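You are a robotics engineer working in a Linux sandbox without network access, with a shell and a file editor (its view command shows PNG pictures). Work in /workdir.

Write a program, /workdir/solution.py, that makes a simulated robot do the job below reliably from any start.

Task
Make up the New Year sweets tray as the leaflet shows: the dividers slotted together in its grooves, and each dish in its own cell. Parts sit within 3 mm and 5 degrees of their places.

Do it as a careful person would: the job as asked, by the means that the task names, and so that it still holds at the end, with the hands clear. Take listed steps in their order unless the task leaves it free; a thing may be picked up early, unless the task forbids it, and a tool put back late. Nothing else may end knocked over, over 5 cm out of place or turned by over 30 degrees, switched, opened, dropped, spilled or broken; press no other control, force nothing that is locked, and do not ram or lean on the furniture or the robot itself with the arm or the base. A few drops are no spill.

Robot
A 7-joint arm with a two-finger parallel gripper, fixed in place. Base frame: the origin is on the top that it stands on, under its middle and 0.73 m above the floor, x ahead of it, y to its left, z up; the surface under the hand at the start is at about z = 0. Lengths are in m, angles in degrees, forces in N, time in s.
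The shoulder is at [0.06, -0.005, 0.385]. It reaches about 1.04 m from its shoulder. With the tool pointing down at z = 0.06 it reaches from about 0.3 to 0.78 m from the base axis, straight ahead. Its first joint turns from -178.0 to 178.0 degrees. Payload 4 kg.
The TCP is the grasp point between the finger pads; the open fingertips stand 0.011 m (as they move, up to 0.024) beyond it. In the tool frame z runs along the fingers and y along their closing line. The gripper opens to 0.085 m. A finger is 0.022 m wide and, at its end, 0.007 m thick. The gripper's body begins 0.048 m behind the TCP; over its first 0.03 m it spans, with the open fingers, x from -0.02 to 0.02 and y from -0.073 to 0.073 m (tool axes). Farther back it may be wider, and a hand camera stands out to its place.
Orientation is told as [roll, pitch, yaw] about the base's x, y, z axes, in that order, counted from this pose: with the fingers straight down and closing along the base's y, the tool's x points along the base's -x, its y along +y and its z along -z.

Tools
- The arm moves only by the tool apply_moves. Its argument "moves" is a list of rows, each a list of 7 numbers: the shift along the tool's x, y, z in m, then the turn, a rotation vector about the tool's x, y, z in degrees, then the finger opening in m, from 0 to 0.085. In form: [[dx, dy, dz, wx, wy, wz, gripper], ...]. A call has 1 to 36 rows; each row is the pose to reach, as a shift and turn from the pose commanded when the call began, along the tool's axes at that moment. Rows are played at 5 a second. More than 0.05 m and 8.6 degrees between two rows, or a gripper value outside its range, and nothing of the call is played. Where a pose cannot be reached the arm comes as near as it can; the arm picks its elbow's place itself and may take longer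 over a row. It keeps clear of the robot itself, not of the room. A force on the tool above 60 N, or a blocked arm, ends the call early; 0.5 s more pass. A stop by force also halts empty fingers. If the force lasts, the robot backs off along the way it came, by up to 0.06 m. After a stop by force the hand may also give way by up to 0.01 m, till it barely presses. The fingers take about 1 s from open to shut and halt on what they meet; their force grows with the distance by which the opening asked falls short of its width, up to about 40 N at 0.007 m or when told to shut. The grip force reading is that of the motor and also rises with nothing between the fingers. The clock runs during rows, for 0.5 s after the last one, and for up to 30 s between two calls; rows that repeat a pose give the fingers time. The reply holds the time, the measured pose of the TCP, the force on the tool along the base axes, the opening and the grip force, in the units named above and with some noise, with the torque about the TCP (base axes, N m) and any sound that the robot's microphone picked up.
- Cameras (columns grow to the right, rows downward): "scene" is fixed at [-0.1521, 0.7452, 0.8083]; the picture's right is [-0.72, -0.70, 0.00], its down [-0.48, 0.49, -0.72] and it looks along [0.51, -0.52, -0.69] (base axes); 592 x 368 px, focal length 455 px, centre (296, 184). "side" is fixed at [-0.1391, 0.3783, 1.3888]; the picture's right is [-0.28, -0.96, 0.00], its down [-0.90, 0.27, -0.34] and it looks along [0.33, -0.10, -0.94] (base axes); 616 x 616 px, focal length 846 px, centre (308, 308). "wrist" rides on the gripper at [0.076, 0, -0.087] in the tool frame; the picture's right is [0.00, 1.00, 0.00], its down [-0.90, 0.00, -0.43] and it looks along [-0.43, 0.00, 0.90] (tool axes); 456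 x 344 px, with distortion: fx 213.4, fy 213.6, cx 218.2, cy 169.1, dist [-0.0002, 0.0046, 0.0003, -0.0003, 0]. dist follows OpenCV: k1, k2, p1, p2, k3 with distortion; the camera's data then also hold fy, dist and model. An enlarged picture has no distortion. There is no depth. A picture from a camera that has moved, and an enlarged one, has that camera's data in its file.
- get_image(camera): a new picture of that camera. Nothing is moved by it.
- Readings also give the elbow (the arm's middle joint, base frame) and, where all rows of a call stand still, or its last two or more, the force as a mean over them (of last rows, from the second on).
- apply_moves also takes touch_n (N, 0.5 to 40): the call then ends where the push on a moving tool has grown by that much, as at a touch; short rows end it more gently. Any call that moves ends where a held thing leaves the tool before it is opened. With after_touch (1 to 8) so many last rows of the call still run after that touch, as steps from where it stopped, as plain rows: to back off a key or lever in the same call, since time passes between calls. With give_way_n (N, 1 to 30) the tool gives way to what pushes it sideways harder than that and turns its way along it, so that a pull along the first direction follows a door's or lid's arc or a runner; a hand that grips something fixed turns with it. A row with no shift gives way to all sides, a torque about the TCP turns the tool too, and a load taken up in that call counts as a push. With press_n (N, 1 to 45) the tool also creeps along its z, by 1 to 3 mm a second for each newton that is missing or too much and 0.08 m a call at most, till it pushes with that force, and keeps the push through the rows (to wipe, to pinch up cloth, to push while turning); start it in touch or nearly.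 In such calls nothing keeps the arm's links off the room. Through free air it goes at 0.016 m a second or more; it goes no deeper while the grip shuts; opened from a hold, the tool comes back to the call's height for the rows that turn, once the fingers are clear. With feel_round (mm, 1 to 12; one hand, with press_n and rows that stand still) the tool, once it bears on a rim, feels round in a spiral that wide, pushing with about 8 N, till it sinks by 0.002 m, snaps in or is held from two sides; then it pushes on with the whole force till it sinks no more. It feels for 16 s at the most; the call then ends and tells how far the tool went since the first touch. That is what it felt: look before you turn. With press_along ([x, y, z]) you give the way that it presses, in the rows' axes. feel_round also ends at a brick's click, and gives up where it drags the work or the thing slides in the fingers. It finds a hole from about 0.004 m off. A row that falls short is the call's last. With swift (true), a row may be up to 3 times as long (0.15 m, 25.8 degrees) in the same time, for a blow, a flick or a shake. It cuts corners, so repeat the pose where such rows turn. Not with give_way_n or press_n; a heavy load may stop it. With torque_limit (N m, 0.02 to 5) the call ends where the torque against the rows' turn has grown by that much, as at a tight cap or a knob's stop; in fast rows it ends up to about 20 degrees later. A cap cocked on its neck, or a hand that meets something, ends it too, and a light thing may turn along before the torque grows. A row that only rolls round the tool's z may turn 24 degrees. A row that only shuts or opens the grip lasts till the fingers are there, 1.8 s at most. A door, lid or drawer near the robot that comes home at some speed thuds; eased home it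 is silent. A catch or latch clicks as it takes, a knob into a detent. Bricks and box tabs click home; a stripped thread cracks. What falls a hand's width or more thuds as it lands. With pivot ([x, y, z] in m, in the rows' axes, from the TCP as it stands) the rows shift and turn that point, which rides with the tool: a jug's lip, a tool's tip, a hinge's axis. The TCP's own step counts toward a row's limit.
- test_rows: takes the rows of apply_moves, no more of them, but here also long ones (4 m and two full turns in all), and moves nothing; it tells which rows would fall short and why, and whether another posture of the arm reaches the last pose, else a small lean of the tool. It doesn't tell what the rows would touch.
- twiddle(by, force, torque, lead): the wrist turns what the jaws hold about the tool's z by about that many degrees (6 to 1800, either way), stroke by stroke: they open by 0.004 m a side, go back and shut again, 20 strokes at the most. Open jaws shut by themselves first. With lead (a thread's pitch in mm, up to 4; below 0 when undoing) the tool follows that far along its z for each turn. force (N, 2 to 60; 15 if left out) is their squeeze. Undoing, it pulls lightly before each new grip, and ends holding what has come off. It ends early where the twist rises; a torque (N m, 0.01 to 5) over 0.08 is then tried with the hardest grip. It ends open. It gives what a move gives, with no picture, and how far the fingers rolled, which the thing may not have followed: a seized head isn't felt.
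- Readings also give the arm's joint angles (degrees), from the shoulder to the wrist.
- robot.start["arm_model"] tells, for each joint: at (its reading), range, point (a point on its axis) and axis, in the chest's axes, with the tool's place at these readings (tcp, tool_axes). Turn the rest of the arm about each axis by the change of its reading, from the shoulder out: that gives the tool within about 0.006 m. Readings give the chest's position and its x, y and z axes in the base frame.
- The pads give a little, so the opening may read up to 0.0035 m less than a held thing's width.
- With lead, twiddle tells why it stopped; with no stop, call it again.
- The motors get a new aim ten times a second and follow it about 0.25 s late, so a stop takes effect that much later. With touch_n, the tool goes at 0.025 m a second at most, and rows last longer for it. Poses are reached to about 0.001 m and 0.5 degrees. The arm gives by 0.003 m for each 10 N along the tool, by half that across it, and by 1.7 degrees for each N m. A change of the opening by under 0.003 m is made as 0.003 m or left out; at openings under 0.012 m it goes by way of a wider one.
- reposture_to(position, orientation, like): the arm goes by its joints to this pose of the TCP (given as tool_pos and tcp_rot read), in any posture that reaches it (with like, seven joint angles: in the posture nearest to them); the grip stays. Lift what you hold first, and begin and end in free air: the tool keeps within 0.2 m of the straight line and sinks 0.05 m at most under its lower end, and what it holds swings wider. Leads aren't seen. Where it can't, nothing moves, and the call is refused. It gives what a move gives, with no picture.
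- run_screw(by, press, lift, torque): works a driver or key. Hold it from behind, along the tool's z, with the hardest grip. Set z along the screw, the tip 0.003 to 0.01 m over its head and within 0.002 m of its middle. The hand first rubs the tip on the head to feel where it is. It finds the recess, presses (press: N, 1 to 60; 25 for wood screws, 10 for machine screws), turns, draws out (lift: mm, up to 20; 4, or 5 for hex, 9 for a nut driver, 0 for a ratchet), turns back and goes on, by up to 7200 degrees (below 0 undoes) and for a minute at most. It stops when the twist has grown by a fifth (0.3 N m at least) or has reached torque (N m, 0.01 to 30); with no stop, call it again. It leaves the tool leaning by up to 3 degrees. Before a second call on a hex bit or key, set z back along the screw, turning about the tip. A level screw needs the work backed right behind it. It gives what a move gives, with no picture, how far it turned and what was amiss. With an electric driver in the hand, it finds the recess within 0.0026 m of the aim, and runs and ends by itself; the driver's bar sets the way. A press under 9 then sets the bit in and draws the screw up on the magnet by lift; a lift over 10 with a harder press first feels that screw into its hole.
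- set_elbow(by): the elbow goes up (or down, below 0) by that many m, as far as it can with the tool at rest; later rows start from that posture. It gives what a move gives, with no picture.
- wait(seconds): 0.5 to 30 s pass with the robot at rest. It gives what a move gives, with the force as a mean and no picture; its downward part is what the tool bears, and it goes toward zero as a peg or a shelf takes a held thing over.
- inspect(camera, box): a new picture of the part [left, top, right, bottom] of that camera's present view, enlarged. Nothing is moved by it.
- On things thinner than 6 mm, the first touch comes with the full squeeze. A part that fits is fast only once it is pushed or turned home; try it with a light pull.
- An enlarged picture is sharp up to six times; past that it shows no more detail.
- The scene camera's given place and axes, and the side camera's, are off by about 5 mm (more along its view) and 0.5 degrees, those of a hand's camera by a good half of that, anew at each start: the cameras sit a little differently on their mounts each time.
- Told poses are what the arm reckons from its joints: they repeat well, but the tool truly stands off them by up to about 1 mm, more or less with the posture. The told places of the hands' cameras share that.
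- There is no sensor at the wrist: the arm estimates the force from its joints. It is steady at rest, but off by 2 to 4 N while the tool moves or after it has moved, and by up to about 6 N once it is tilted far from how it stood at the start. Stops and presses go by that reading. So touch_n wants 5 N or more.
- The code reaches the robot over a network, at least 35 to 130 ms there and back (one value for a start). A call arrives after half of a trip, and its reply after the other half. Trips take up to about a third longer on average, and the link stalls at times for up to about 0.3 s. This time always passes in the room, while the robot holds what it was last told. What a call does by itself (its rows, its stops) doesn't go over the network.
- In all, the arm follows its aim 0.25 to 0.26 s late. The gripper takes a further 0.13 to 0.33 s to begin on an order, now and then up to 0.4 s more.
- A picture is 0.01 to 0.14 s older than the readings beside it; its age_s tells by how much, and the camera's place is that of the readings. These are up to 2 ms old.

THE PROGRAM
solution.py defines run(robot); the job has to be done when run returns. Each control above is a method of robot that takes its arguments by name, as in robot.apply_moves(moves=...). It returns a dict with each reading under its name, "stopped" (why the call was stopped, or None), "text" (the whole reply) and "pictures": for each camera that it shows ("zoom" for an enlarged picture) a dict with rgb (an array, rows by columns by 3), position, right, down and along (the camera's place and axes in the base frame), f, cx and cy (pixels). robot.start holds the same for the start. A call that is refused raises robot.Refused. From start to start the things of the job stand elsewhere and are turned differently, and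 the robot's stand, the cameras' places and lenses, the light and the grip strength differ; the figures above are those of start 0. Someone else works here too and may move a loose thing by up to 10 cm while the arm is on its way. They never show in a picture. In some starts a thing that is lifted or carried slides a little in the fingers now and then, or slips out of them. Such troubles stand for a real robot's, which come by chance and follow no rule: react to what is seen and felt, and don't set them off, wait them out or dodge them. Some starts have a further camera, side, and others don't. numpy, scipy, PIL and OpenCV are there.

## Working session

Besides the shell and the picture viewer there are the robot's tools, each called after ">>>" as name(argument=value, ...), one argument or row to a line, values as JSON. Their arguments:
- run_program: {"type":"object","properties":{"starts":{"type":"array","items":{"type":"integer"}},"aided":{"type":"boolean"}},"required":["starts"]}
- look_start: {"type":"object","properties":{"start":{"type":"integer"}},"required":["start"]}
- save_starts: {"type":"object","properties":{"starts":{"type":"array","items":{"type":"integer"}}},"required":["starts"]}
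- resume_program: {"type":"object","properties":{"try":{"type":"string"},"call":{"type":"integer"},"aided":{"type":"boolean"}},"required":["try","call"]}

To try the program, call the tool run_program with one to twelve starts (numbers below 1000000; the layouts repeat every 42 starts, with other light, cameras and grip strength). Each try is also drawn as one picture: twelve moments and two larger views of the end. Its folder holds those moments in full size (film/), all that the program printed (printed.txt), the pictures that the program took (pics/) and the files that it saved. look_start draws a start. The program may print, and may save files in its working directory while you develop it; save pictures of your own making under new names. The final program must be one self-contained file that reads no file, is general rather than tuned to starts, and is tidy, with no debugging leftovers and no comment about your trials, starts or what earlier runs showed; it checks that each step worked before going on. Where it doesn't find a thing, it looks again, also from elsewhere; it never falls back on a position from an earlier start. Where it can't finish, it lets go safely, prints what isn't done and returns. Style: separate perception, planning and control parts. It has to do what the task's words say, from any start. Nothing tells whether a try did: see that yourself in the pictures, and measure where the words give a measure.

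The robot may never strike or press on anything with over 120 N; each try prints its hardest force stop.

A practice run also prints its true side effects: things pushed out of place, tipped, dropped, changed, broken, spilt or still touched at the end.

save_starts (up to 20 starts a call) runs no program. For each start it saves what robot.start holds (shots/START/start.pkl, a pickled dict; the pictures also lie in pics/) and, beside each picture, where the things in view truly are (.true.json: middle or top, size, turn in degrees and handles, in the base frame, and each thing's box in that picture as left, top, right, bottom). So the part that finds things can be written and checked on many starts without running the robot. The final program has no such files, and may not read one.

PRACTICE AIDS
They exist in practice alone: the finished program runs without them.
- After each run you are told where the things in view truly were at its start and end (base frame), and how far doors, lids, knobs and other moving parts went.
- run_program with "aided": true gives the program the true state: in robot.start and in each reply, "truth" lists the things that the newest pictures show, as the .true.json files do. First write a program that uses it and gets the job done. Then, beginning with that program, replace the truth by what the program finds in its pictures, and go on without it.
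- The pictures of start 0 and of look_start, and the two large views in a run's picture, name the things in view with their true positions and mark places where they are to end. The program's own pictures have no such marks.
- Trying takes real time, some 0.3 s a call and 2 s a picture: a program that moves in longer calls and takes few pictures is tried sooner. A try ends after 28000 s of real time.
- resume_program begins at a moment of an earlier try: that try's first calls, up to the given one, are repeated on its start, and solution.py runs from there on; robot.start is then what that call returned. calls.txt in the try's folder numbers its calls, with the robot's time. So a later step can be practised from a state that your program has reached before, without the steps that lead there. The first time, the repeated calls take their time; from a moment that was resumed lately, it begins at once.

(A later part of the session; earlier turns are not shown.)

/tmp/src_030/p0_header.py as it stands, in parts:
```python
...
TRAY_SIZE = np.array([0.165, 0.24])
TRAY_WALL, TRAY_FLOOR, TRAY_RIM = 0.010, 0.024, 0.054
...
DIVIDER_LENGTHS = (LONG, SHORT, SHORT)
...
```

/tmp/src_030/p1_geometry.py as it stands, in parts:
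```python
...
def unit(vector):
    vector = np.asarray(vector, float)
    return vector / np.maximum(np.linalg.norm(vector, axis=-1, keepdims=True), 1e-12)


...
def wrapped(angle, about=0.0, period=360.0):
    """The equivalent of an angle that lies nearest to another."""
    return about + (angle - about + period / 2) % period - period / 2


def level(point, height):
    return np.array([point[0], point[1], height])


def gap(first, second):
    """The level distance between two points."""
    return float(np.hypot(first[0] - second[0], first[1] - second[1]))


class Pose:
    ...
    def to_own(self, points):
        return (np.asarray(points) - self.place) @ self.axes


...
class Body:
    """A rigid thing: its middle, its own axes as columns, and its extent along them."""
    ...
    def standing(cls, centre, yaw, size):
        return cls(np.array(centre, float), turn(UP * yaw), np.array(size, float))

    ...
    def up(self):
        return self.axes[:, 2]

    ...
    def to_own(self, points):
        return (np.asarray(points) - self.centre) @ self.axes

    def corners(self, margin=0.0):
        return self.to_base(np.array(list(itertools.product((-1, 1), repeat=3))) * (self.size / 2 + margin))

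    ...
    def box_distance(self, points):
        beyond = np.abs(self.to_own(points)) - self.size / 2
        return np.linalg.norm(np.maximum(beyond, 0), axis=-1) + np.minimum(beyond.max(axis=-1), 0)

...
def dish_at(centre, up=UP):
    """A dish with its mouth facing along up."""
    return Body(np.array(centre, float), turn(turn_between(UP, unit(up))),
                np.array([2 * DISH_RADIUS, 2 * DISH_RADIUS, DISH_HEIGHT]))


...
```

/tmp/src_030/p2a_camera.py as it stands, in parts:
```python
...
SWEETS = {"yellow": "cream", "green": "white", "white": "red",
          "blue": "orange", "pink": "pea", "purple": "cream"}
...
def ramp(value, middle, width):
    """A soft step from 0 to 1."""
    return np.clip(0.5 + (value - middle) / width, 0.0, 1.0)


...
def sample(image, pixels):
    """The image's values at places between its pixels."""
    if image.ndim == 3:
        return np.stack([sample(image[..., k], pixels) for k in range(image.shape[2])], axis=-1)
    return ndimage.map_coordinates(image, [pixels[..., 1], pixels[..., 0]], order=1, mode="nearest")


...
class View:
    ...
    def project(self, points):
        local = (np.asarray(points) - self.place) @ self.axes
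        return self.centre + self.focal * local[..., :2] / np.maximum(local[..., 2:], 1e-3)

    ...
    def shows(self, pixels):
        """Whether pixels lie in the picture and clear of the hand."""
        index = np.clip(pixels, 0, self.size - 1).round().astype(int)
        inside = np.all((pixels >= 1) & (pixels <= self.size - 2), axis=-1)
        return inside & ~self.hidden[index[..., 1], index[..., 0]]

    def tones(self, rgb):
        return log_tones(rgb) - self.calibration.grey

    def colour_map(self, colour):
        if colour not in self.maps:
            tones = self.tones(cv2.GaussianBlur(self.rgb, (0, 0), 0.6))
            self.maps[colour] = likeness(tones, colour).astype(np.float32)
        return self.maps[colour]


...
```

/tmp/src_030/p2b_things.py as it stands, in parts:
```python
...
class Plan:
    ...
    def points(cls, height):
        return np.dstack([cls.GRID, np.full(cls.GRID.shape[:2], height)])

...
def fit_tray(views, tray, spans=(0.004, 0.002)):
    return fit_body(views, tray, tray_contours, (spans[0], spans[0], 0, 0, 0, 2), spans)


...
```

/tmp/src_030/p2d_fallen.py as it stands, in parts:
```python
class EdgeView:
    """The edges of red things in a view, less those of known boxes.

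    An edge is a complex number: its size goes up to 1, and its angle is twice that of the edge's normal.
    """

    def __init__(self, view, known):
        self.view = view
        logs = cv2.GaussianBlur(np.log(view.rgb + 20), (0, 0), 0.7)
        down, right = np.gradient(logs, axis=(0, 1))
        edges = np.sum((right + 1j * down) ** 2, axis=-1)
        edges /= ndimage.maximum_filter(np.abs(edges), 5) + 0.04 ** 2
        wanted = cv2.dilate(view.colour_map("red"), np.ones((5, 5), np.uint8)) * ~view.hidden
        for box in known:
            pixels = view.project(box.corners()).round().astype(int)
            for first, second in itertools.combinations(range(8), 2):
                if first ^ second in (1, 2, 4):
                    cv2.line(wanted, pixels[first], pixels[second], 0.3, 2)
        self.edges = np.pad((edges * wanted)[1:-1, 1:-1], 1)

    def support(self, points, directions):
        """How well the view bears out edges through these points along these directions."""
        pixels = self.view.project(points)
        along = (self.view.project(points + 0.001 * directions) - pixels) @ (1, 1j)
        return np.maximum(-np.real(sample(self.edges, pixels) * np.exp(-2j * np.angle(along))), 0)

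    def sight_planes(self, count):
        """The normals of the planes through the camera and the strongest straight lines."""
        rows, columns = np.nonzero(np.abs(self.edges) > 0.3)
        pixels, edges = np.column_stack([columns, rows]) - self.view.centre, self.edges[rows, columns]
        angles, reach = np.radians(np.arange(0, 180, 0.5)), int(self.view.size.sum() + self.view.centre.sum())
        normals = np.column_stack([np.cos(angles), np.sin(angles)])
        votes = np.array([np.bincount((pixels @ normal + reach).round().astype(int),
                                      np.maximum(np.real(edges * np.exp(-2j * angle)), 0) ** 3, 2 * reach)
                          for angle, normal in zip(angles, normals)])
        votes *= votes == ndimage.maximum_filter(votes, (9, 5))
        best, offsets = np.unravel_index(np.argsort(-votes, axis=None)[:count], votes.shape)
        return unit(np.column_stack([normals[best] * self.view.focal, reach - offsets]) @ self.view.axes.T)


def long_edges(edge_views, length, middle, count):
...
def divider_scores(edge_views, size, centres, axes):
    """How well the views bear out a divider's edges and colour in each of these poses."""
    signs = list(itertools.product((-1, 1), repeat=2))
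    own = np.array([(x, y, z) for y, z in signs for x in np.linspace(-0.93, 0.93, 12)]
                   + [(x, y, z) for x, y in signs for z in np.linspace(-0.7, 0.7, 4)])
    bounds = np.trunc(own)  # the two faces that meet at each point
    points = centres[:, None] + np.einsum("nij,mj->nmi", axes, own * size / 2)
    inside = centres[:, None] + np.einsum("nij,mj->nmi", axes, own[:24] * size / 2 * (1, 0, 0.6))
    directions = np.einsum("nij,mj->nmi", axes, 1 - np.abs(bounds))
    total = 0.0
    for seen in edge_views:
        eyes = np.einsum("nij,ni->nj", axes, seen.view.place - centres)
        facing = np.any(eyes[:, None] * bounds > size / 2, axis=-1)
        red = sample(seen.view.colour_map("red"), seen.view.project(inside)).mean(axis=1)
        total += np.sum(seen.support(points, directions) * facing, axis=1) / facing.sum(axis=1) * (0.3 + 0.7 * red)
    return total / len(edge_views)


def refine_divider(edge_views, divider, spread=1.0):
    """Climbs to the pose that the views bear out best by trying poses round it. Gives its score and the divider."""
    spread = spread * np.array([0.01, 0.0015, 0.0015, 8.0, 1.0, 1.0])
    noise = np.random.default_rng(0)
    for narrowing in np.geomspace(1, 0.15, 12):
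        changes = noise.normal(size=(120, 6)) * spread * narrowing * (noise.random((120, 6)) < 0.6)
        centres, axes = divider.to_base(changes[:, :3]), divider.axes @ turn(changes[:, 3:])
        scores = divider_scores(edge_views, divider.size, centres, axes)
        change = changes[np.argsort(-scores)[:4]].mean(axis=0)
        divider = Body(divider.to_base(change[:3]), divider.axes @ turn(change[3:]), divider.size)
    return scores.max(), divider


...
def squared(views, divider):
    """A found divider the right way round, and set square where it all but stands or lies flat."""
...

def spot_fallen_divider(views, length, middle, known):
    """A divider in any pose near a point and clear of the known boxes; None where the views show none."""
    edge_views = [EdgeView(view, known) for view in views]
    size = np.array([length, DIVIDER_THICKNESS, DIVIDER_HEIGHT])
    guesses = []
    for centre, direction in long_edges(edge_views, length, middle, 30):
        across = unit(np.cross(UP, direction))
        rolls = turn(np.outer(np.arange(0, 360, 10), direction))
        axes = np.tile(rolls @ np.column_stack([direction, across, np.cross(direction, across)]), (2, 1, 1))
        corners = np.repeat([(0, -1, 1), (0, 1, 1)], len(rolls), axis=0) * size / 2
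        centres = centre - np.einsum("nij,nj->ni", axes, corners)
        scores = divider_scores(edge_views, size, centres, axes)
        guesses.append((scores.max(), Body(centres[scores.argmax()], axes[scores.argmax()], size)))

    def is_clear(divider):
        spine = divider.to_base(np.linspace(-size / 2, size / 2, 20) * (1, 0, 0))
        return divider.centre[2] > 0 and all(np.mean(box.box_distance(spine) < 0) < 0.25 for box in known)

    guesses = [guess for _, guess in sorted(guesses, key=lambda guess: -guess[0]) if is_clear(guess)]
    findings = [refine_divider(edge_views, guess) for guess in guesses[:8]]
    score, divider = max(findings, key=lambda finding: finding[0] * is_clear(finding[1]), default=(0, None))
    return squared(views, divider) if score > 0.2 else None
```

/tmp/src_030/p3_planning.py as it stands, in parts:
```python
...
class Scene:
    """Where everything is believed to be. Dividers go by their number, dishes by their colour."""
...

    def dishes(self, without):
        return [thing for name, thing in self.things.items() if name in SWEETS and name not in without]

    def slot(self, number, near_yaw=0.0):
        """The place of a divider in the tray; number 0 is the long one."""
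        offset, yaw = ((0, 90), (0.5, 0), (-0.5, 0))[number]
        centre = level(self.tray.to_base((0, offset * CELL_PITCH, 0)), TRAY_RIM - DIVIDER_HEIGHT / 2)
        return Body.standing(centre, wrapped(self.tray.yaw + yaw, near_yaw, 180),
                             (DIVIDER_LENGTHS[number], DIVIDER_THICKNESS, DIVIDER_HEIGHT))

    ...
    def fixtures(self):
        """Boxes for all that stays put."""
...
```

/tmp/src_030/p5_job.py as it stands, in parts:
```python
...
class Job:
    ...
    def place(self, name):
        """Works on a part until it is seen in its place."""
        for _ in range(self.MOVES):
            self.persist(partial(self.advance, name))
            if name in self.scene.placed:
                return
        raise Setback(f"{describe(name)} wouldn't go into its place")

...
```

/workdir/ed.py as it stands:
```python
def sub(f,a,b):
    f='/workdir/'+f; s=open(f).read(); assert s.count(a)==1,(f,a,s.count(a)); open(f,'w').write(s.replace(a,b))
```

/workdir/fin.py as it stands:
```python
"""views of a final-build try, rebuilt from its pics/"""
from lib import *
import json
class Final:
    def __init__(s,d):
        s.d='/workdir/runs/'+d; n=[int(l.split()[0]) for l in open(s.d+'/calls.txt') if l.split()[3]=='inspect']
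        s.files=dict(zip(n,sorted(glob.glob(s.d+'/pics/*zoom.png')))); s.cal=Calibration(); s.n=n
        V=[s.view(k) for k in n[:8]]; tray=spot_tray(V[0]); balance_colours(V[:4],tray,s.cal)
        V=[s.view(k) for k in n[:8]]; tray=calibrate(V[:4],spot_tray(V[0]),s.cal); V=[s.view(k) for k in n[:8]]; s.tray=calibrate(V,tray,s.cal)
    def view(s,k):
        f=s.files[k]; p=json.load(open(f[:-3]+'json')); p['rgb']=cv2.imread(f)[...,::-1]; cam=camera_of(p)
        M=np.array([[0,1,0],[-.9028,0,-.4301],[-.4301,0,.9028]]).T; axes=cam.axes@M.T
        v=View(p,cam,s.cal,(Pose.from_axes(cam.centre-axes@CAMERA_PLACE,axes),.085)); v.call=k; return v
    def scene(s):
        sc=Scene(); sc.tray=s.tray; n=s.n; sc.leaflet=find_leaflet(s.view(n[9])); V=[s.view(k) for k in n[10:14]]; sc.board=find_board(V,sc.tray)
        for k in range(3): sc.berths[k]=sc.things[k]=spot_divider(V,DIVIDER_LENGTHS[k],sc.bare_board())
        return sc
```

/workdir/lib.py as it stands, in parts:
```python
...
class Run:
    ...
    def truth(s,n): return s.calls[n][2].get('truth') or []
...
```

```bash
cd /workdir && cat > mkset.py <<'E'
from fin import *
import re
def pb(b): return (b.centre,b.axes,b.size)
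out=[]
for d in sorted(glob.glob('runs/025*')+glob.glob('runs/026*')+glob.glob('runs/031*')):
    name=d.split('/')[1]; R=Run(name); F=Final(name); sc=F.scene(); ins=[]; number=None; seen={}
    lastT={}
    for l in open(d+'/log.txt'):
        if m:=re.match(r'#(\d+) insp',l): ins.append(int(m[1]))
        if m:=re.match(r'>> search_divider (\d)',l): number=int(m[1])
        if l.startswith('   spot_fallen_divider'):
            ns=ins[-4:]
            V=[R.view(n) for n in ns]
            if any(v.focal[0]>230 for v in V): continue
            T={}
            for n in range(ns[-1]+1):
                for t in R.truth(n):
                    if 'divider' not in t['name']: T[t['name']]=t
            D={tuple(t['centre']):t for n in ns for t in R.truth(n) if 'divider' in t['name']}
            t=T['lacquer sweets tray']; tray=fit_tray(V,Body.standing(t['centre'],t['yaw']+90,F.tray.size),(.004,.002))[0]
            s2=Scene(tray,sc.board,sc.leaflet,sc.berths)
            things={k:(s2.slot(k) if k<number else sc.berths[k]) for k in range(3) if k!=number}
            if name=='031_start33': things[2]=Body.standing((.37,.075,.031),0,things[2].size)
            cand=[t for t in D.values() if abs(t['size'][0]-DIVIDER_LENGTHS[number])<.01 and all(gap(t['centre'],b.centre)>.006 for b in things.values())]
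            for k,t in T.items():
                if 'dish' in k: things[k.split()[0]]=dish_at(t['centre'])
            mid=level(np.mean([v.hand[0].place+.165*v.hand[0].axes[:,2] for v in V],axis=0),TRAY_FLOOR)
            out.append(dict(name=name,number=number,ns=ns,mid=mid,truth=cand[0] if cand else None,tray=pb(tray),board=pb(sc.board),leaflet=pb(sc.leaflet),berths={k:pb(b) for k,b in sc.berths.items()},things={k:pb(b) for k,b in things.items()}))
    print(name,len(out),flush=True)
F=Final('030_start120'); sc=F.scene(); sc.things[0]=sc.slot(0); del sc.things[1]
for c,p in dict(yellow=(.43,.58),green=(.315,-.124),white=(.34,.49),blue=(.446,.686),pink=(.43,.49),purple=(.331,.606)).items(): sc.things[c]=dish_at((*p,.034))
for ns in ((76,78,80,82),(92,94,96,98),(106,108,110,112),(114,116,118,120),(128,130,132,134),(137,139,141,143),(152,154,156,158),(165,167,169,171),(179,181,183,185)):
    V=[F.view(k) for k in ns]; mid=level(np.mean([v.hand[0].place+.165*v.hand[0].axes[:,2] for v in V],axis=0),TRAY_FLOOR)
    out.append(dict(name='030_start120',number=1,ns=ns,mid=mid,truth=dict(centre=[.352,.1722,.027],yaw=0,tilt=0),tray=pb(sc.tray),board=pb(sc.board),leaflet=pb(sc.leaflet),berths={k:pb(b) for k,b in sc.berths.items()},things={k:pb(b) for k,b in sc.things.items()}))
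pickle.dump(out,open('/tmp/set.pkl','wb'))
E
time python3 mkset.py | tail -3
cat > ts.py <<'E'
"""finder on the recorded searches: ts.py PATTERN"""
from fin import *
import re
from multiprocessing import Pool
S=pickle.load(open('/tmp/set.pkl','rb')); _R={}
def load(c):
    if c['name'] not in _R: _R.clear(); _R[c['name']]=(Final if c['name'][:3]=='030' else Run)(c['name'])
    r=_R[c['name']]; sc=Scene(Body(*c['tray']),Body(*c['board']),Body(*c['leaflet']),{k:Body(*b) for k,b in c['berths'].items()},{k:Body(*b) for k,b in c['things'].items()})
    return [r.view(n) for n in c['ns']],sc
def err(c,d):
    t=c['truth']
    if d is None: return 'NONE'
    if t is None: return 'GHOST?'
    e=d.centre-t['centre']; a=e@d.axes[:,0]; x=np.linalg.norm(e-a*d.axes[:,0]); dt=abs(wrapped(d.tilt,0,180))-abs(wrapped(t['tilt'],0,180))
    bad=x>.006 or abs(a)>.012 or abs(dt)>15
    return '%s a%.0f x%.1f t%.0f/%.0f'%('GHOST' if x>.025 else 'BAD' if bad else 'ok',a*1e3,x*1e3,d.tilt,t['tilt'])
def old(i):
    c=S[i]; V,sc=load(c); known=sc.fixtures()+[b for k,b in sc.things.items() if k not in SWEETS]
    d=spot_fallen_divider(V,DIVIDER_LENGTHS[c['number']],c['mid'],known)
    s=0 if d is None else refine_divider([EdgeView(v,known) for v in V],d,.3)[0]
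    return i,'%.2f '%s+err(c,d)
def table(f,pat,save=None):
    I=[i for i,c in enumerate(S) if re.search(pat,c['name'])]; cv2.setNumThreads(1)
    with Pool(2) as p: res=p.map(f,I,chunksize=4)
    if save: pickle.dump(dict(res),open(save,'wb'))
    return res
if __name__=='__main__':
    res=table(old,sys.argv[1],'/tmp/old.pkl'); prev=None
    for i,r in res:
        c=S[i]
        if c['name']!=prev: print('\n'+c['name'][:3]+c['name'][9:],end=' '); prev=c['name']
        print(f'[{i}]',r if 'ok' not in r else r[:7],end=' ')
E
export OMP_NUM_THREADS=1 OPENBLAS_NUM_THREADS=1; time timeout 560 python3 ts.py .
```

```text
031_start6 129
031_start7 132
031_start9 135

0250 [0] 0.46 ok [1] 0.34 ok [2] 0.71 ok [3] 0.56 ok 
0251 [4] 0.39 ok [5] 0.41 ok [6] 0.46 ok [7] 0.51 ok [8] 0.53 ok [9] 0.51 ok [10] 0.56 ok 
02510 [11] 0.44 ok [12] 0.41 ok [13] 0.43 ok [14] 0.44 ok [15] 0.42 ok [16] 0.53 ok 
0252 [17] 0.49 ok [18] 0.54 ok [19] 0.57 ok [20] 0.49 ok 
0253 [21] 0.23 ok [22] 0.31 BAD a1 x6.7 t90/124 [23] 0.31 BAD a0 x6.5 t90/123 [24] 0.29 BAD a-0 x6.5 t90/123 [25] 0.31 BAD a-0 x7.0 t90/123 [26] 0.30 BAD a-0 x7.4 t90/123 [27] 0.31 BAD a0 x6.9 t90/123 
0254 [28] 0.37 ok [29] 0.59 ok [30] 0.71 ok [31] 0.56 ok [32] 0.55 ok [33] 0.54 ok 
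0257 [34] 0.58 ok [35] 0.64 ok [36] 0.59 ok [37] 0.35 ok [38] 0.55 ok [39] 0.56 ok 
0259 [40] 0.55 ok [41] 0.57 ok [42] 0.48 ok [43] 0.19 ok 
0261 [44] 0.48 ok [45] 0.41 ok [46] 0.57 ok [47] 0.48 ok [48] 0.47 ok [49] 0.53 ok [50] 0.53 ok [51] 0.53 ok [52] 0.55 ok 
02610 [53] 0.00 NONE [54] 0.00 NONE [55] 0.00 NONE [56] 0.00 NONE [57] 0.20 GHOST a88 x118.7 t119/22 [58] 0.08 BAD a-0 x5.4 t0/22 [59] 0.00 NONE [60] 0.00 NONE [61] 0.00 NONE [62] 0.00 NONE [63] 0.00 NONE [64] 0.00 NONE [65] 0.00 NONE [66] 0.00 NONE 
02611 [67] 0.45 ok [68] 0.45 ok [69] 0.60 ok [70] 0.29 ok [71] 0.38 ok [72] 0.50 ok [73] 0.56 ok 
02612 [74] 0.45 ok [75] 0.52 ok 
0263 [76] 0.37 ok [77] 0.38 ok [78] 0.49 ok [79] 0.62 ok [80] 0.51 ok [81] 0.46 ok [82] 0.52 ok 
0265 [83] 0.42 ok [84] 0.43 ok [85] 0.57 ok [86] 0.59 ok [87] 0.53 ok 
0266 [88] 0.58 ok [89] 0.53 ok [90] 0.61 ok [91] 0.54 ok [92] 0.42 ok 
0268 [93] 0.36 ok [94] 0.37 ok [95] 0.52 ok [96] 0.44 ok [97] 0.53 ok [98] 0.52 ok 
0310 [99] 0.39 ok [100] 0.54 ok [101] 0.00 NONE 
0311 [102] 0.66 ok [103] 0.67 ok [104] 0.40 ok 
03110 [105] 0.21 ok [106] 0.34 ok [107] 0.30 ok 
03112 [108] 0.31 ok [109] 0.29 ok [110] 0.36 BAD a-1 x8.3 t148/0 
0312 [111] 0.32 BAD a-1 x5.7 t23/0 [112] 0.31 ok [113] 0.35 BAD a1 x8.8 t147/0 
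03123 [114] 0.23 GHOST a-124 x122.3 t128/17 [115] 0.35 BAD a2 x9.7 t0/17 [116] 0.25 BAD a121 x9.6 t23/17 
0313 [117] 0.51 ok [118] 0.58 ok [119] 0.19 GHOST a157 x66.6 t14/90 
03133 [120] 0.35 BAD a1 x7.7 t26/1 [121] 0.34 ok [122] 0.32 BAD a7 x9.3 t147/1 
03143 [123] 0.57 ok [124] 0.64 ok [125] 0.31 GHOST a161 x78.8 t141/90 
0316 [126] 0.47 BAD a-1 x2.6 t108/90 [127] 0.56 ok [128] 0.33 GHOST a-124 x95.7 t39/90 
0317 [129] 0.31 ok [130] 0.34 ok [131] 0.35 ok 
0319 [132] 0.20 ok [133] 0.22 ok [134] 0.29 GHOST a128 x82.9 t39/0 
030120 [135] 0.27 GHOST a128 x25.6 t27/0 [136] 0.26 GHOST a126 x105.1 t150/0 [137] 0.00 NONE [138] 0.32 GHOST a-109 x102.1 t39/0 [139] 0.25 GHOST a-143 x28.4 t40/0 [140] 0.30 GHOST a135 x95.9 t40/0 [141] 0.26 BAD a140 x22.0 t41/0 [142] 0.31 GHOST a-125 x92.5 t43/0 [143] 0.00 NONE 
real	6m22.601s
user	6m18.869s
sys	0m1.077s

real	1m36.586s
user	3m7.295s
sys	0m2.051s
```

```bash
cd /workdir && python3 - <<'E'
from ed import sub
f='src/p2d_fallen.py'
s=open(f).read()
a=s.index('class EdgeView:'); b=s.index('    def support(self, points, directions):')
s=s[:a]+'''class EdgeView:
    """The edges of red things in a view, less those of known things, and the rays to the red that none accounts for.

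    An edge is a complex number: its size goes up to 1, and its angle is twice that of the edge's normal.
    """

    def __init__(self, view, scene):
        self.view, self.tray = view, scene.tray
        red = view.colour_map("red") * ~(view.hidden | view.covered([scene.leaflet, *scene.dishes()], 0.006))
        stray = ndimage.binary_opening((red > 0.5) & ~view.covered([scene.tray, *scene.dividers()], 0.0015),
                                       np.ones((2, 2)))
        wanted = cv2.dilate(red, np.ones((5, 5), np.uint8)) * ~view.hidden
        for box in scene.fixtures() + scene.dividers():
            pixels = view.project(box.corners()).round().astype(int)
            for first, second in itertools.combinations(range(8), 2):
                if first ^ second in (1, 2, 4):
                    cv2.line(wanted, pixels[first], pixels[second], 0.3, 2)
        wanted[ndimage.binary_dilation(stray, iterations=2)] = 1
        down, right = np.gradient(cv2.GaussianBlur(np.log(view.rgb + 20), (0, 0), 0.7), axis=(0, 1))
        edges = np.sum((right + 1j * down) ** 2, axis=-1)
        edges /= ndimage.maximum_filter(np.abs(edges), 5) + 0.04 ** 2
        self.edges = np.pad((edges * wanted)[1:-1, 1:-1], 1)
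        rays = view.rays(np.argwhere(stray)[::STRAY_STEP, ::-1])
        places = view.place + rays * (TRAY_FLOOR - view.place[2]) / np.minimum(rays[:, 2:], -0.01)
        self.stray_places = places[scene.board.box_distance(places) < 0.05]

    def in_sight(self, points):
        """Whether the view shows these points, clear of the hand and of the tray's walls."""
        eye, depth = self.view.place, np.maximum(TRAY_RIM - points[..., 2:], 0)
        start, at_rim = (np.max(np.abs(self.tray.to_own(places)[..., :2]) - (TRAY_SIZE - TRAY_WALL) / 2, axis=-1)
                         for places in (points, points + (eye - points) * depth / (eye[2] - points[..., 2:])))
        clear = (depth[..., 0] == 0) | (at_rim * np.sign(start) > TRAY_WALL / 2)
        return clear & self.view.shows(self.view.project(points))

    def stray_hits(self, size, centres, axes):
        """How many of the stray rays meet a box in each of these poses."""
        eyes = np.einsum("nij,ni->nj", axes, self.view.place - centres)[:, None]
        rays = unit(self.stray_places - self.view.place) @ axes
        rays = np.copysign(np.maximum(np.abs(rays), 1e-6), rays)
        middles, halves = -eyes / rays, (size / 2 + 0.001) / np.abs(rays)
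        return ramp(np.min(middles + halves, axis=-1) - np.max(middles - halves, axis=-1), 0, 0.006).sum(axis=1)

'''+s[b:]
a=s.index('    total = 0.0\n    for seen in edge_views:'); b=s.index('def refine_divider')
s=s[:a]+'''    total = expected = 0.0
    for seen in edge_views:
        eyes = np.einsum("nij,ni->nj", axes, seen.view.place - centres)
        facing = np.any(eyes[:, None] * bounds > size / 2, axis=-1)
        shown, bare = facing & seen.in_sight(points), seen.in_sight(inside)
        red = np.sum(sample(seen.view.colour_map("red"), seen.view.project(inside)) * bare, axis=1)
        red = (red + 1) / (bare.sum(axis=1) + 1)
        total += np.sum(seen.support(points, directions) * shown, axis=1) * (0.3 + 0.7 * red)
        expected += P[0] * facing.sum(axis=1) + (1 - P[0]) * shown.sum(axis=1)
    strays = sum(len(seen.stray_places) for seen in edge_views)
    missed = (strays - sum(seen.stray_hits(size, centres, axes) for seen in edge_views)) / (strays + P[2])
    return total / expected * (1 - P[1] * missed)


'''+s[b:]
s=s.replace('''def spot_fallen_divider(views, length, middle, known):
    """A divider in any pose near a point and clear of the known boxes; None where the views show none."""
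    edge_views = [EdgeView(view, known) for view in views]
''','''def spot_fallen_divider(edge_views, length, middle, known):
    """A divider in any pose near a point and clear of the known boxes; None where the views show none."""
    views = [seen.view for seen in edge_views]
''').replace('return squared(views, divider) if score > 0.2 else None','LAST[:] = score, divider\n    return squared(views, divider) if score > P[3] else None')
s='STRAY_STEP = 11\nP = [0.4, 0.5, 5, 0.2]\nLAST = [0, None]\n\n\n'+s
open(f,'w').write(s)
sub('src/p2a_camera.py','''    def tones(self, rgb):''','''    def covered(self, bodies, margin):
        """The pixels that these boxes take up."""
        mask = np.zeros(self.rgb.shape[:2], np.uint8)
        for body in bodies:
            cv2.fillConvexPoly(mask, cv2.convexHull(self.project(body.corners(margin)).round().astype(np.int32)), 1)
        return mask > 0

    def tones(self, rgb):''')
sub('src/p3_planning.py','''    def dishes(self, without):
        return [thing for name, thing in self.things.items() if name in SWEETS and name not in without]
''','''    def dishes(self, without=()):
        return [thing for name, thing in self.things.items() if name in SWEETS and name not in without]

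    def dividers(self):
        return [thing for name, thing in self.things.items() if name not in SWEETS]
''')
E
cat > ts2.py <<'E'
from ts import *
import lib
def new(i):
    c=S[i]; V,sc=load(c); t0=time.process_time(); ev=[EdgeView(v,sc) for v in V]
    d=spot_fallen_divider(ev,DIVIDER_LENGTHS[c['number']],c['mid'],sc.fixtures()+sc.dividers())
    return i,'%.2f '%LAST[0]+err(c,d)+' n%d'%sum(len(e.stray_places) for e in ev),time.process_time()-t0
if __name__=='__main__':
    if len(sys.argv)>2: P[:]=eval(sys.argv[2])
    res=table(new,sys.argv[1],None); prev=None
    for i,r,t in res:
        c=S[i]
        if c['name']!=prev: print('\n'+c['name'][:3]+c['name'][9:],end=' '); prev=c['name']
        print(f'[{i}] '+r if 'ok' not in r else r[1:4],end=' ')
    print('\nok',sum('ok' in r for _,r,_ in res),'bad',sum('BAD' in r for _,r,_ in res),'ghost',sum('GHOST' in r for _,r,_ in res),'of',len(res),'cpu %.1f'%np.mean([t for *_,t in res]))
E
export OMP_NUM_THREADS=1 OPENBLAS_NUM_THREADS=1; time timeout 570 python3 ts2.py .
```

```text
0250 .45 .36 .71 .56 
0251 .49 .51 .60 .51 .53 .55 .57 
02510 .55 .49 .54 .56 .51 .58 
0252 .48 .54 .60 .51 
0253 .38 [22] 0.38 BAD a1 x7.0 t90/124 n1058 [23] 0.39 BAD a-0 x6.5 t90/123 n1053 .40 .39 [26] 0.38 BAD a0 x7.4 t90/123 n1049 [27] 0.39 BAD a-0 x6.9 t90/123 n1051 
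0254 .41 .60 .71 .57 .57 .54 
0257 .59 .64 .63 .34 .55 .56 
0259 .54 .59 .49 .30 
0261 .61 .49 .60 .48 .46 .54 .53 .53 .56 
02610 [53] 0.17 NONE n141 [54] 0.25 BAD a-0 x6.4 t1/22 n53 [55] 0.08 NONE n17 [56] 0.14 NONE n23 [57] 0.20 NONE n170 [58] 0.26 BAD a-1 x5.5 t0/22 n64 [59] 0.22 BAD a0 x5.9 t2/22 n129 [60] 0.23 GHOST a8 x27.1 t141/22 n0 [61] 0.23 BAD a-1 x6.2 t1/22 n54 [62] 0.09 NONE n18 [63] 0.11 NONE n25 [64] 0.20 NONE n169 [65] 0.25 BAD a-1 x6.1 t2/22 n72 [66] 0.09 NONE n19 
02611 .59 .54 .62 .30 .38 .56 .56 
02612 .46 .53 
0263 .53 .43 .51 .62 .51 .50 .52 
0265 .58 .51 .58 .62 .53 
0266 .58 .53 .63 .55 .42 
0268 .48 .46 .54 .45 .57 .52 
0310 .52 .61 [101] 0.20 NONE n428 
0311 .66 .68 .52 
03110 .28 .35 .34 
03112 .38 .33 [110] 0.42 BAD a-1 x8.2 t148/0 n177 
0312 [111] 0.33 BAD a-1 x5.7 t22/0 n188 .34 [113] 0.43 BAD a-1 x13.8 t36/0 n138 
03123 [114] 0.14 NONE n59 [115] 0.36 BAD a2 x9.8 t0/17 n93 [116] 0.17 NONE n10 
0313 .52 .58 [119] 0.14 NONE n447 
03133 .35 .35 [122] 0.46 BAD a-7 x9.5 t32/1 n168 
03143 .58 .64 [125] 0.29 BAD a2 x14.8 t90/90 n547 
0316 .58 .61 [128] 0.28 BAD a-0 x17.2 t122/90 n439 
0317 .38 .34 .39 
0319 .33 .27 [134] 0.19 NONE n18 
030120 .25 .29 [137] 0.21 BAD a-28 x4.6 t56/0 n5 [138] 0.19 NONE n35 [139] 0.21 GHOST a-152 x45.9 t60/0 n7 [140] 0.19 NONE n26 [141] 0.30 GHOST a140 x47.3 t121/0 n0 [142] 0.22 GHOST a117 x126.7 t119/0 n27 .28 
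ok 108 bad 17 ghost 4 of 144 cpu 2.8
real	3m34.786s
user	6m54.364s
sys	0m2.266s
```

```bash
cd /workdir && cp /tmp/final_030.py solution.py && cmp solution.py runs/030_start120/solution.py && echo restored; wc -l solution.py src/*.py; diff -r /tmp/src_030 src | head -300
```

```text
restored
  2090 solution.py
    43 src/p0_header.py
   204 src/p1_geometry.py
   273 src/p2a_camera.py
   213 src/p2b_things.py
   127 src/p2c_dishes.py
   171 src/p2d_fallen.py
   453 src/p3_planning.py
   209 src/p4_control.py
   440 src/p5_job.py
  4223 total
diff -r /tmp/src_030/p2a_camera.py src/p2a_camera.py
117a118,124
>     def covered(self, bodies, margin):
>         """The pixels that these boxes take up."""
>         mask = np.zeros(self.rgb.shape[:2], np.uint8)
>         for body in bodies:
>             cv2.fillConvexPoly(mask, cv2.convexHull(self.project(body.corners(margin)).round().astype(np.int32)), 1)
>         return mask > 0
> 
diff -r /tmp/src_030/p2d_fallen.py src/p2d_fallen.py
0a1,5
> STRAY_STEP = 11
> P = [0.4, 0.5, 5, 0.2]
> LAST = [0, None]
> 
> 
2c7
<     """The edges of red things in a view, less those of known boxes.
---
>     """The edges of red things in a view, less those of known things, and the rays to the red that none accounts for.
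7,14c12,18
<     def __init__(self, view, known):
<         self.view = view
<         logs = cv2.GaussianBlur(np.log(view.rgb + 20), (0, 0), 0.7)
<         down, right = np.gradient(logs, axis=(0, 1))
<         edges = np.sum((right + 1j * down) ** 2, axis=-1)
<         edges /= ndimage.maximum_filter(np.abs(edges), 5) + 0.04 ** 2
<         wanted = cv2.dilate(view.colour_map("red"), np.ones((5, 5), np.uint8)) * ~view.hidden
<         for box in known:
---
>     def __init__(self, view, scene):
>         self.view, self.tray = view, scene.tray
>         red = view.colour_map("red") * ~(view.hidden | view.covered([scene.leaflet, *scene.dishes()], 0.006))
>         stray = ndimage.binary_opening((red > 0.5) & ~view.covered([scene.tray, *scene.dividers()], 0.0015),
>                                        np.ones((2, 2)))
>         wanted = cv2.dilate(red, np.ones((5, 5), np.uint8)) * ~view.hidden
>         for box in scene.fixtures() + scene.dividers():
18a23,26
>         wanted[ndimage.binary_dilation(stray, iterations=2)] = 1
>         down, right = np.gradient(cv2.GaussianBlur(np.log(view.rgb + 20), (0, 0), 0.7), axis=(0, 1))
>         edges = np.sum((right + 1j * down) ** 2, axis=-1)
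>         edges /= ndimage.maximum_filter(np.abs(edges), 5) + 0.04 ** 2
19a28,46
>         rays = view.rays(np.argwhere(stray)[::STRAY_STEP, ::-1])
>         places = view.place + rays * (TRAY_FLOOR - view.place[2]) / np.minimum(rays[:, 2:], -0.01)
>         self.stray_places = places[scene.board.box_distance(places) < 0.05]
> 
>     def in_sight(self, points):
>         """Whether the view shows these points, clear of the hand and of the tray's walls."""
>         eye, depth = self.view.place, np.maximum(TRAY_RIM - points[..., 2:], 0)
>         start, at_rim = (np.max(np.abs(self.tray.to_own(places)[..., :2]) - (TRAY_SIZE - TRAY_WALL) / 2, axis=-1)
>                          for places in (points, points + (eye - points) * depth / (eye[2] - points[..., 2:])))
>         clear = (depth[..., 0] == 0) | (at_rim * np.sign(start) > TRAY_WALL / 2)
>         return clear & self.view.shows(self.view.project(points))
> 
>     def stray_hits(self, size, centres, axes):
>         """How many of the stray rays meet a box in each of these poses."""
>         eyes = np.einsum("nij,ni->nj", axes, self.view.place - centres)[:, None]
>         rays = unit(self.stray_places - self.view.place) @ axes
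>         rays = np.copysign(np.maximum(np.abs(rays), 1e-6), rays)
>         middles, halves = -eyes / rays, (size / 2 + 0.001) / np.abs(rays)
>         return ramp(np.min(middles + halves, axis=-1) - np.max(middles - halves, axis=-1), 0, 0.006).sum(axis=1)
68c95
<     total = 0.0
---
>     total = expected = 0.0
72,74c99,106
<         red = sample(seen.view.colour_map("red"), seen.view.project(inside)).mean(axis=1)
<         total += np.sum(seen.support(points, directions) * facing, axis=1) / facing.sum(axis=1) * (0.3 + 0.7 * red)
<     return total / len(edge_views)
---
>         shown, bare = facing & seen.in_sight(points), seen.in_sight(inside)
>         red = np.sum(sample(seen.view.colour_map("red"), seen.view.project(inside)) * bare, axis=1)
>         red = (red + 1) / (bare.sum(axis=1) + 1)
>         total += np.sum(seen.support(points, directions) * shown, axis=1) * (0.3 + 0.7 * red)
>         expected += P[0] * facing.sum(axis=1) + (1 - P[0]) * shown.sum(axis=1)
>     strays = sum(len(seen.stray_places) for seen in edge_views)
>     missed = (strays - sum(seen.stray_hits(size, centres, axes) for seen in edge_views)) / (strays + P[2])
>     return total / expected * (1 - P[1] * missed)
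115c147
< def spot_fallen_divider(views, length, middle, known):
---
> def spot_fallen_divider(edge_views, length, middle, known):
117c149
<     edge_views = [EdgeView(view, known) for view in views]
---
>     views = [seen.view for seen in edge_views]
136c168,169
<     return squared(views, divider) if score > 0.2 else None
---
>     LAST[:] = score, divider
>     return squared(views, divider) if score > P[3] else None
diff -r /tmp/src_030/p3_planning.py src/p3_planning.py
25c25
<     def dishes(self, without):
---
>     def dishes(self, without=()):
26a27,29
> 
>     def dividers(self):
>         return [thing for name, thing in self.things.items() if name not in SWEETS]
```

```bash
cd /workdir && cat src/p2d_fallen.py; cat build.sh
```

```text
STRAY_STEP = 11
P = [0.4, 0.5, 5, 0.2]
LAST = [0, None]


class EdgeView:
    """The edges of red things in a view, less those of known things, and the rays to the red that none accounts for.

    An edge is a complex number: its size goes up to 1, and its angle is twice that of the edge's normal.
    """

    def __init__(self, view, scene):
        self.view, self.tray = view, scene.tray
        red = view.colour_map("red") * ~(view.hidden | view.covered([scene.leaflet, *scene.dishes()], 0.006))
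        stray = ndimage.binary_opening((red > 0.5) & ~view.covered([scene.tray, *scene.dividers()], 0.0015),
                                       np.ones((2, 2)))
        wanted = cv2.dilate(red, np.ones((5, 5), np.uint8)) * ~view.hidden
        for box in scene.fixtures() + scene.dividers():
            pixels = view.project(box.corners()).round().astype(int)
            for first, second in itertools.combinations(range(8), 2):
                if first ^ second in (1, 2, 4):
                    cv2.line(wanted, pixels[first], pixels[second], 0.3, 2)
        wanted[ndimage.binary_dilation(stray, iterations=2)] = 1
        down, right = np.gradient(cv2.GaussianBlur(np.log(view.rgb + 20), (0, 0), 0.7), axis=(0, 1))
        edges = np.sum((right + 1j * down) ** 2, axis=-1)
        edges /= ndimage.maximum_filter(np.abs(edges), 5) + 0.04 ** 2
        self.edges = np.pad((edges * wanted)[1:-1, 1:-1], 1)
        rays = view.rays(np.argwhere(stray)[::STRAY_STEP, ::-1])
        places = view.place + rays * (TRAY_FLOOR - view.place[2]) / np.minimum(rays[:, 2:], -0.01)
        self.stray_places = places[scene.board.box_distance(places) < 0.05]

    def in_sight(self, points):
        """Whether the view shows these points, clear of the hand and of the tray's walls."""
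        eye, depth = self.view.place, np.maximum(TRAY_RIM - points[..., 2:], 0)
        start, at_rim = (np.max(np.abs(self.tray.to_own(places)[..., :2]) - (TRAY_SIZE - TRAY_WALL) / 2, axis=-1)
                         for places in (points, points + (eye - points) * depth / (eye[2] - points[..., 2:])))
        clear = (depth[..., 0] == 0) | (at_rim * np.sign(start) > TRAY_WALL / 2)
        return clear & self.view.shows(self.view.project(points))

    def stray_hits(self, size, centres, axes):
        """How many of the stray rays meet a box in each of these poses."""
        eyes = np.einsum("nij,ni->nj", axes, self.view.place - centres)[:, None]
        rays = unit(self.stray_places - self.view.place) @ axes
        rays = np.copysign(np.maximum(np.abs(rays), 1e-6), rays)
        middles, halves = -eyes / rays, (size / 2 + 0.001) / np.abs(rays)
        return ramp(np.min(middles + halves, axis=-1) - np.max(middles - halves, axis=-1), 0, 0.006).sum(axis=1)

    def support(self, points, directions):
        """How well the view bears out edges through these points along these directions."""
        pixels = self.view.project(points)
        along = (self.view.project(points + 0.001 * directions) - pixels) @ (1, 1j)
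        return np.maximum(-np.real(sample(self.edges, pixels) * np.exp(-2j * np.angle(along))), 0)

    def sight_planes(self, count):
        """The normals of the planes through the camera and the strongest straight lines."""
        rows, columns = np.nonzero(np.abs(self.edges) > 0.3)
        pixels, edges = np.column_stack([columns, rows]) - self.view.centre, self.edges[rows, columns]
        angles, reach = np.radians(np.arange(0, 180, 0.5)), int(self.view.size.sum() + self.view.centre.sum())
        normals = np.column_stack([np.cos(angles), np.sin(angles)])
        votes = np.array([np.bincount((pixels @ normal + reach).round().astype(int),
                                      np.maximum(np.real(edges * np.exp(-2j * angle)), 0) ** 3, 2 * reach)
                          for angle, normal in zip(angles, normals)])
        votes *= votes == ndimage.maximum_filter(votes, (9, 5))
        best, offsets = np.unravel_index(np.argsort(-votes, axis=None)[:count], votes.shape)
        return unit(np.column_stack([normals[best] * self.view.focal, reach - offsets]) @ self.view.axes.T)


def long_edges(edge_views, length, middle, count):
    """The likeliest straight edges of this length near a point, as their middles and directions."""
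    centres, directions = [], []
    for (one, planes), (other, others) in itertools.combinations(
            [(seen.view.place, seen.sight_planes(20)) for seen in edge_views], 2):
        for first, second in itertools.product(planes, others):
            direction = unit(np.cross(first, second))
            if abs(first @ second) < 0.985 and abs(direction[2]) < 0.6:
                directions.append(direction)
                centres.append(np.linalg.solve([first, second, direction],
                                               [first @ one, second @ other, direction @ middle]))
    directions = np.reshape(directions, (-1, 1, 3))
    points = np.reshape(centres, (-1, 1, 3)) + np.arange(-0.25, 0.25, 0.004)[:, None] * directions
    support = sum(seen.support(points, directions) for seen in edge_views) * (np.abs(points[..., 2] - 0.05) < 0.055)
    scores = ndimage.uniform_filter1d(support, int(length / 0.004), axis=1, mode="constant")
    return [(points[k, scores[k].argmax()], directions[k, 0]) for k in np.argsort(-scores.max(axis=1))[:count]]


def divider_scores(edge_views, size, centres, axes):
    """How well the views bear out a divider's edges and colour in each of these poses."""
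    signs = list(itertools.product((-1, 1), repeat=2))
    own = np.array([(x, y, z) for y, z in signs for x in np.linspace(-0.93, 0.93, 12)]
                   + [(x, y, z) for x, y in signs for z in np.linspace(-0.7, 0.7, 4)])
    bounds = np.trunc(own)  # the two faces that meet at each point
    points = centres[:, None] + np.einsum("nij,mj->nmi", axes, own * size / 2)
    inside = centres[:, None] + np.einsum("nij,mj->nmi", axes, own[:24] * size / 2 * (1, 0, 0.6))
    directions = np.einsum("nij,mj->nmi", axes, 1 - np.abs(bounds))
    total = expected = 0.0
    for seen in edge_views:
        eyes = np.einsum("nij,ni->nj", axes, seen.view.place - centres)
        facing = np.any(eyes[:, None] * bounds > size / 2, axis=-1)
        shown, bare = facing & seen.in_sight(points), seen.in_sight(inside)
        red = np.sum(sample(seen.view.colour_map("red"), seen.view.project(inside)) * bare, axis=1)
        red = (red + 1) / (bare.sum(axis=1) + 1)
        total += np.sum(seen.support(points, directions) * shown, axis=1) * (0.3 + 0.7 * red)
        expected += P[0] * facing.sum(axis=1) + (1 - P[0]) * shown.sum(axis=1)
    strays = sum(len(seen.stray_places) for seen in edge_views)
    missed = (strays - sum(seen.stray_hits(size, centres, axes) for seen in edge_views)) / (strays + P[2])
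    return total / expected * (1 - P[1] * missed)


def refine_divider(edge_views, divider, spread=1.0):
    """Climbs to the pose that the views bear out best by trying poses round it. Gives its score and the divider."""
    spread = spread * np.array([0.01, 0.0015, 0.0015, 8.0, 1.0, 1.0])
    noise = np.random.default_rng(0)
    for narrowing in np.geomspace(1, 0.15, 12):
        changes = noise.normal(size=(120, 6)) * spread * narrowing * (noise.random((120, 6)) < 0.6)
        centres, axes = divider.to_base(changes[:, :3]), divider.axes @ turn(changes[:, 3:])
        scores = divider_scores(edge_views, divider.size, centres, axes)
        change = changes[np.argsort(-scores)[:4]].mean(axis=0)
        divider = Body(divider.to_base(change[:3]), divider.axes @ turn(change[3:]), divider.size)
    return scores.max(), divider


def right_way_up(views, divider):
    """The divider with its z axis toward the edge that belongs on top, as its notches tell."""
    stations, side = ((-CELL_PITCH / 2, CELL_PITCH / 2), 1) if divider.size[0] == LONG else ((0.0,), -1)
    evidence = 0.0
    for view, way in itertools.product(views, (-1, 1)):
        face = np.sign(divider.to_own(view.place)[1]) * DIVIDER_THICKNESS / 2
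        strips = [[[(station + shift, face, way * height) for height in (0.005, 0.008, 0.011)]
                   for shift in np.arange(-0.009, 0.0091, 0.001)] for station in stations]
        tones = np.log(sample(view.rgb, view.project(divider.to_base(strips))) + 20).mean(axis=2)
        bends = np.linalg.norm(tones[:, 6:-6] - (tones[:, :-12] + tones[:, 12:]) / 2, axis=-1).max(axis=1)
        evidence += way * bends.min() * unit(divider.to_own(view.place))[1] ** 2
    return divider if evidence * side > 0 else divider.rolled(180)


def squared(views, divider):
    """A found divider the right way round, and set square where it all but stands or lies flat."""
    lean = wrapped(divider.roll, period=180)
    if abs(lean) < 30:
        divider = divider.rolled(lean - divider.roll)
        return divider.rolled(-lean, DIVIDER_HEIGHT / 2) if abs(lean) < 14 else divider
    divider = right_way_up(views, divider)
    slope = wrapped(divider.roll, period=90)
    return divider.rolled(-slope) if abs(slope) < 10 else divider


def spot_fallen_divider(edge_views, length, middle, known):
    """A divider in any pose near a point and clear of the known boxes; None where the views show none."""
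    views = [seen.view for seen in edge_views]
    size = np.array([length, DIVIDER_THICKNESS, DIVIDER_HEIGHT])
    guesses = []
    for centre, direction in long_edges(edge_views, length, middle, 30):
        across = unit(np.cross(UP, direction))
        rolls = turn(np.outer(np.arange(0, 360, 10), direction))
        axes = np.tile(rolls @ np.column_stack([direction, across, np.cross(direction, across)]), (2, 1, 1))
        corners = np.repeat([(0, -1, 1), (0, 1, 1)], len(rolls), axis=0) * size / 2
        centres = centre - np.einsum("nij,nj->ni", axes, corners)
        scores = divider_scores(edge_views, size, centres, axes)
        guesses.append((scores.max(), Body(centres[scores.argmax()], axes[scores.argmax()], size)))

    def is_clear(divider):
        spine = divider.to_base(np.linspace(-size / 2, size / 2, 20) * (1, 0, 0))
        return divider.centre[2] > 0 and all(np.mean(box.box_distance(spine) < 0) < 0.25 for box in known)

    guesses = [guess for _, guess in sorted(guesses, key=lambda guess: -guess[0]) if is_clear(guess)]
    findings = [refine_divider(edge_views, guess) for guess in guesses[:8]]
    score, divider = max(findings, key=lambda finding: finding[0] * is_clear(finding[1]), default=(0, None))
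    LAST[:] = score, divider
    return squared(views, divider) if score > P[3] else None


#!/bin/sh
cd /workdir
if [ "$1" = final ]; then cat src/p*.py > solution.py; else cat src/p*.py dev.py > solution.py; fi
python3 -m py_compile solution.py && wc -l solution.py
```

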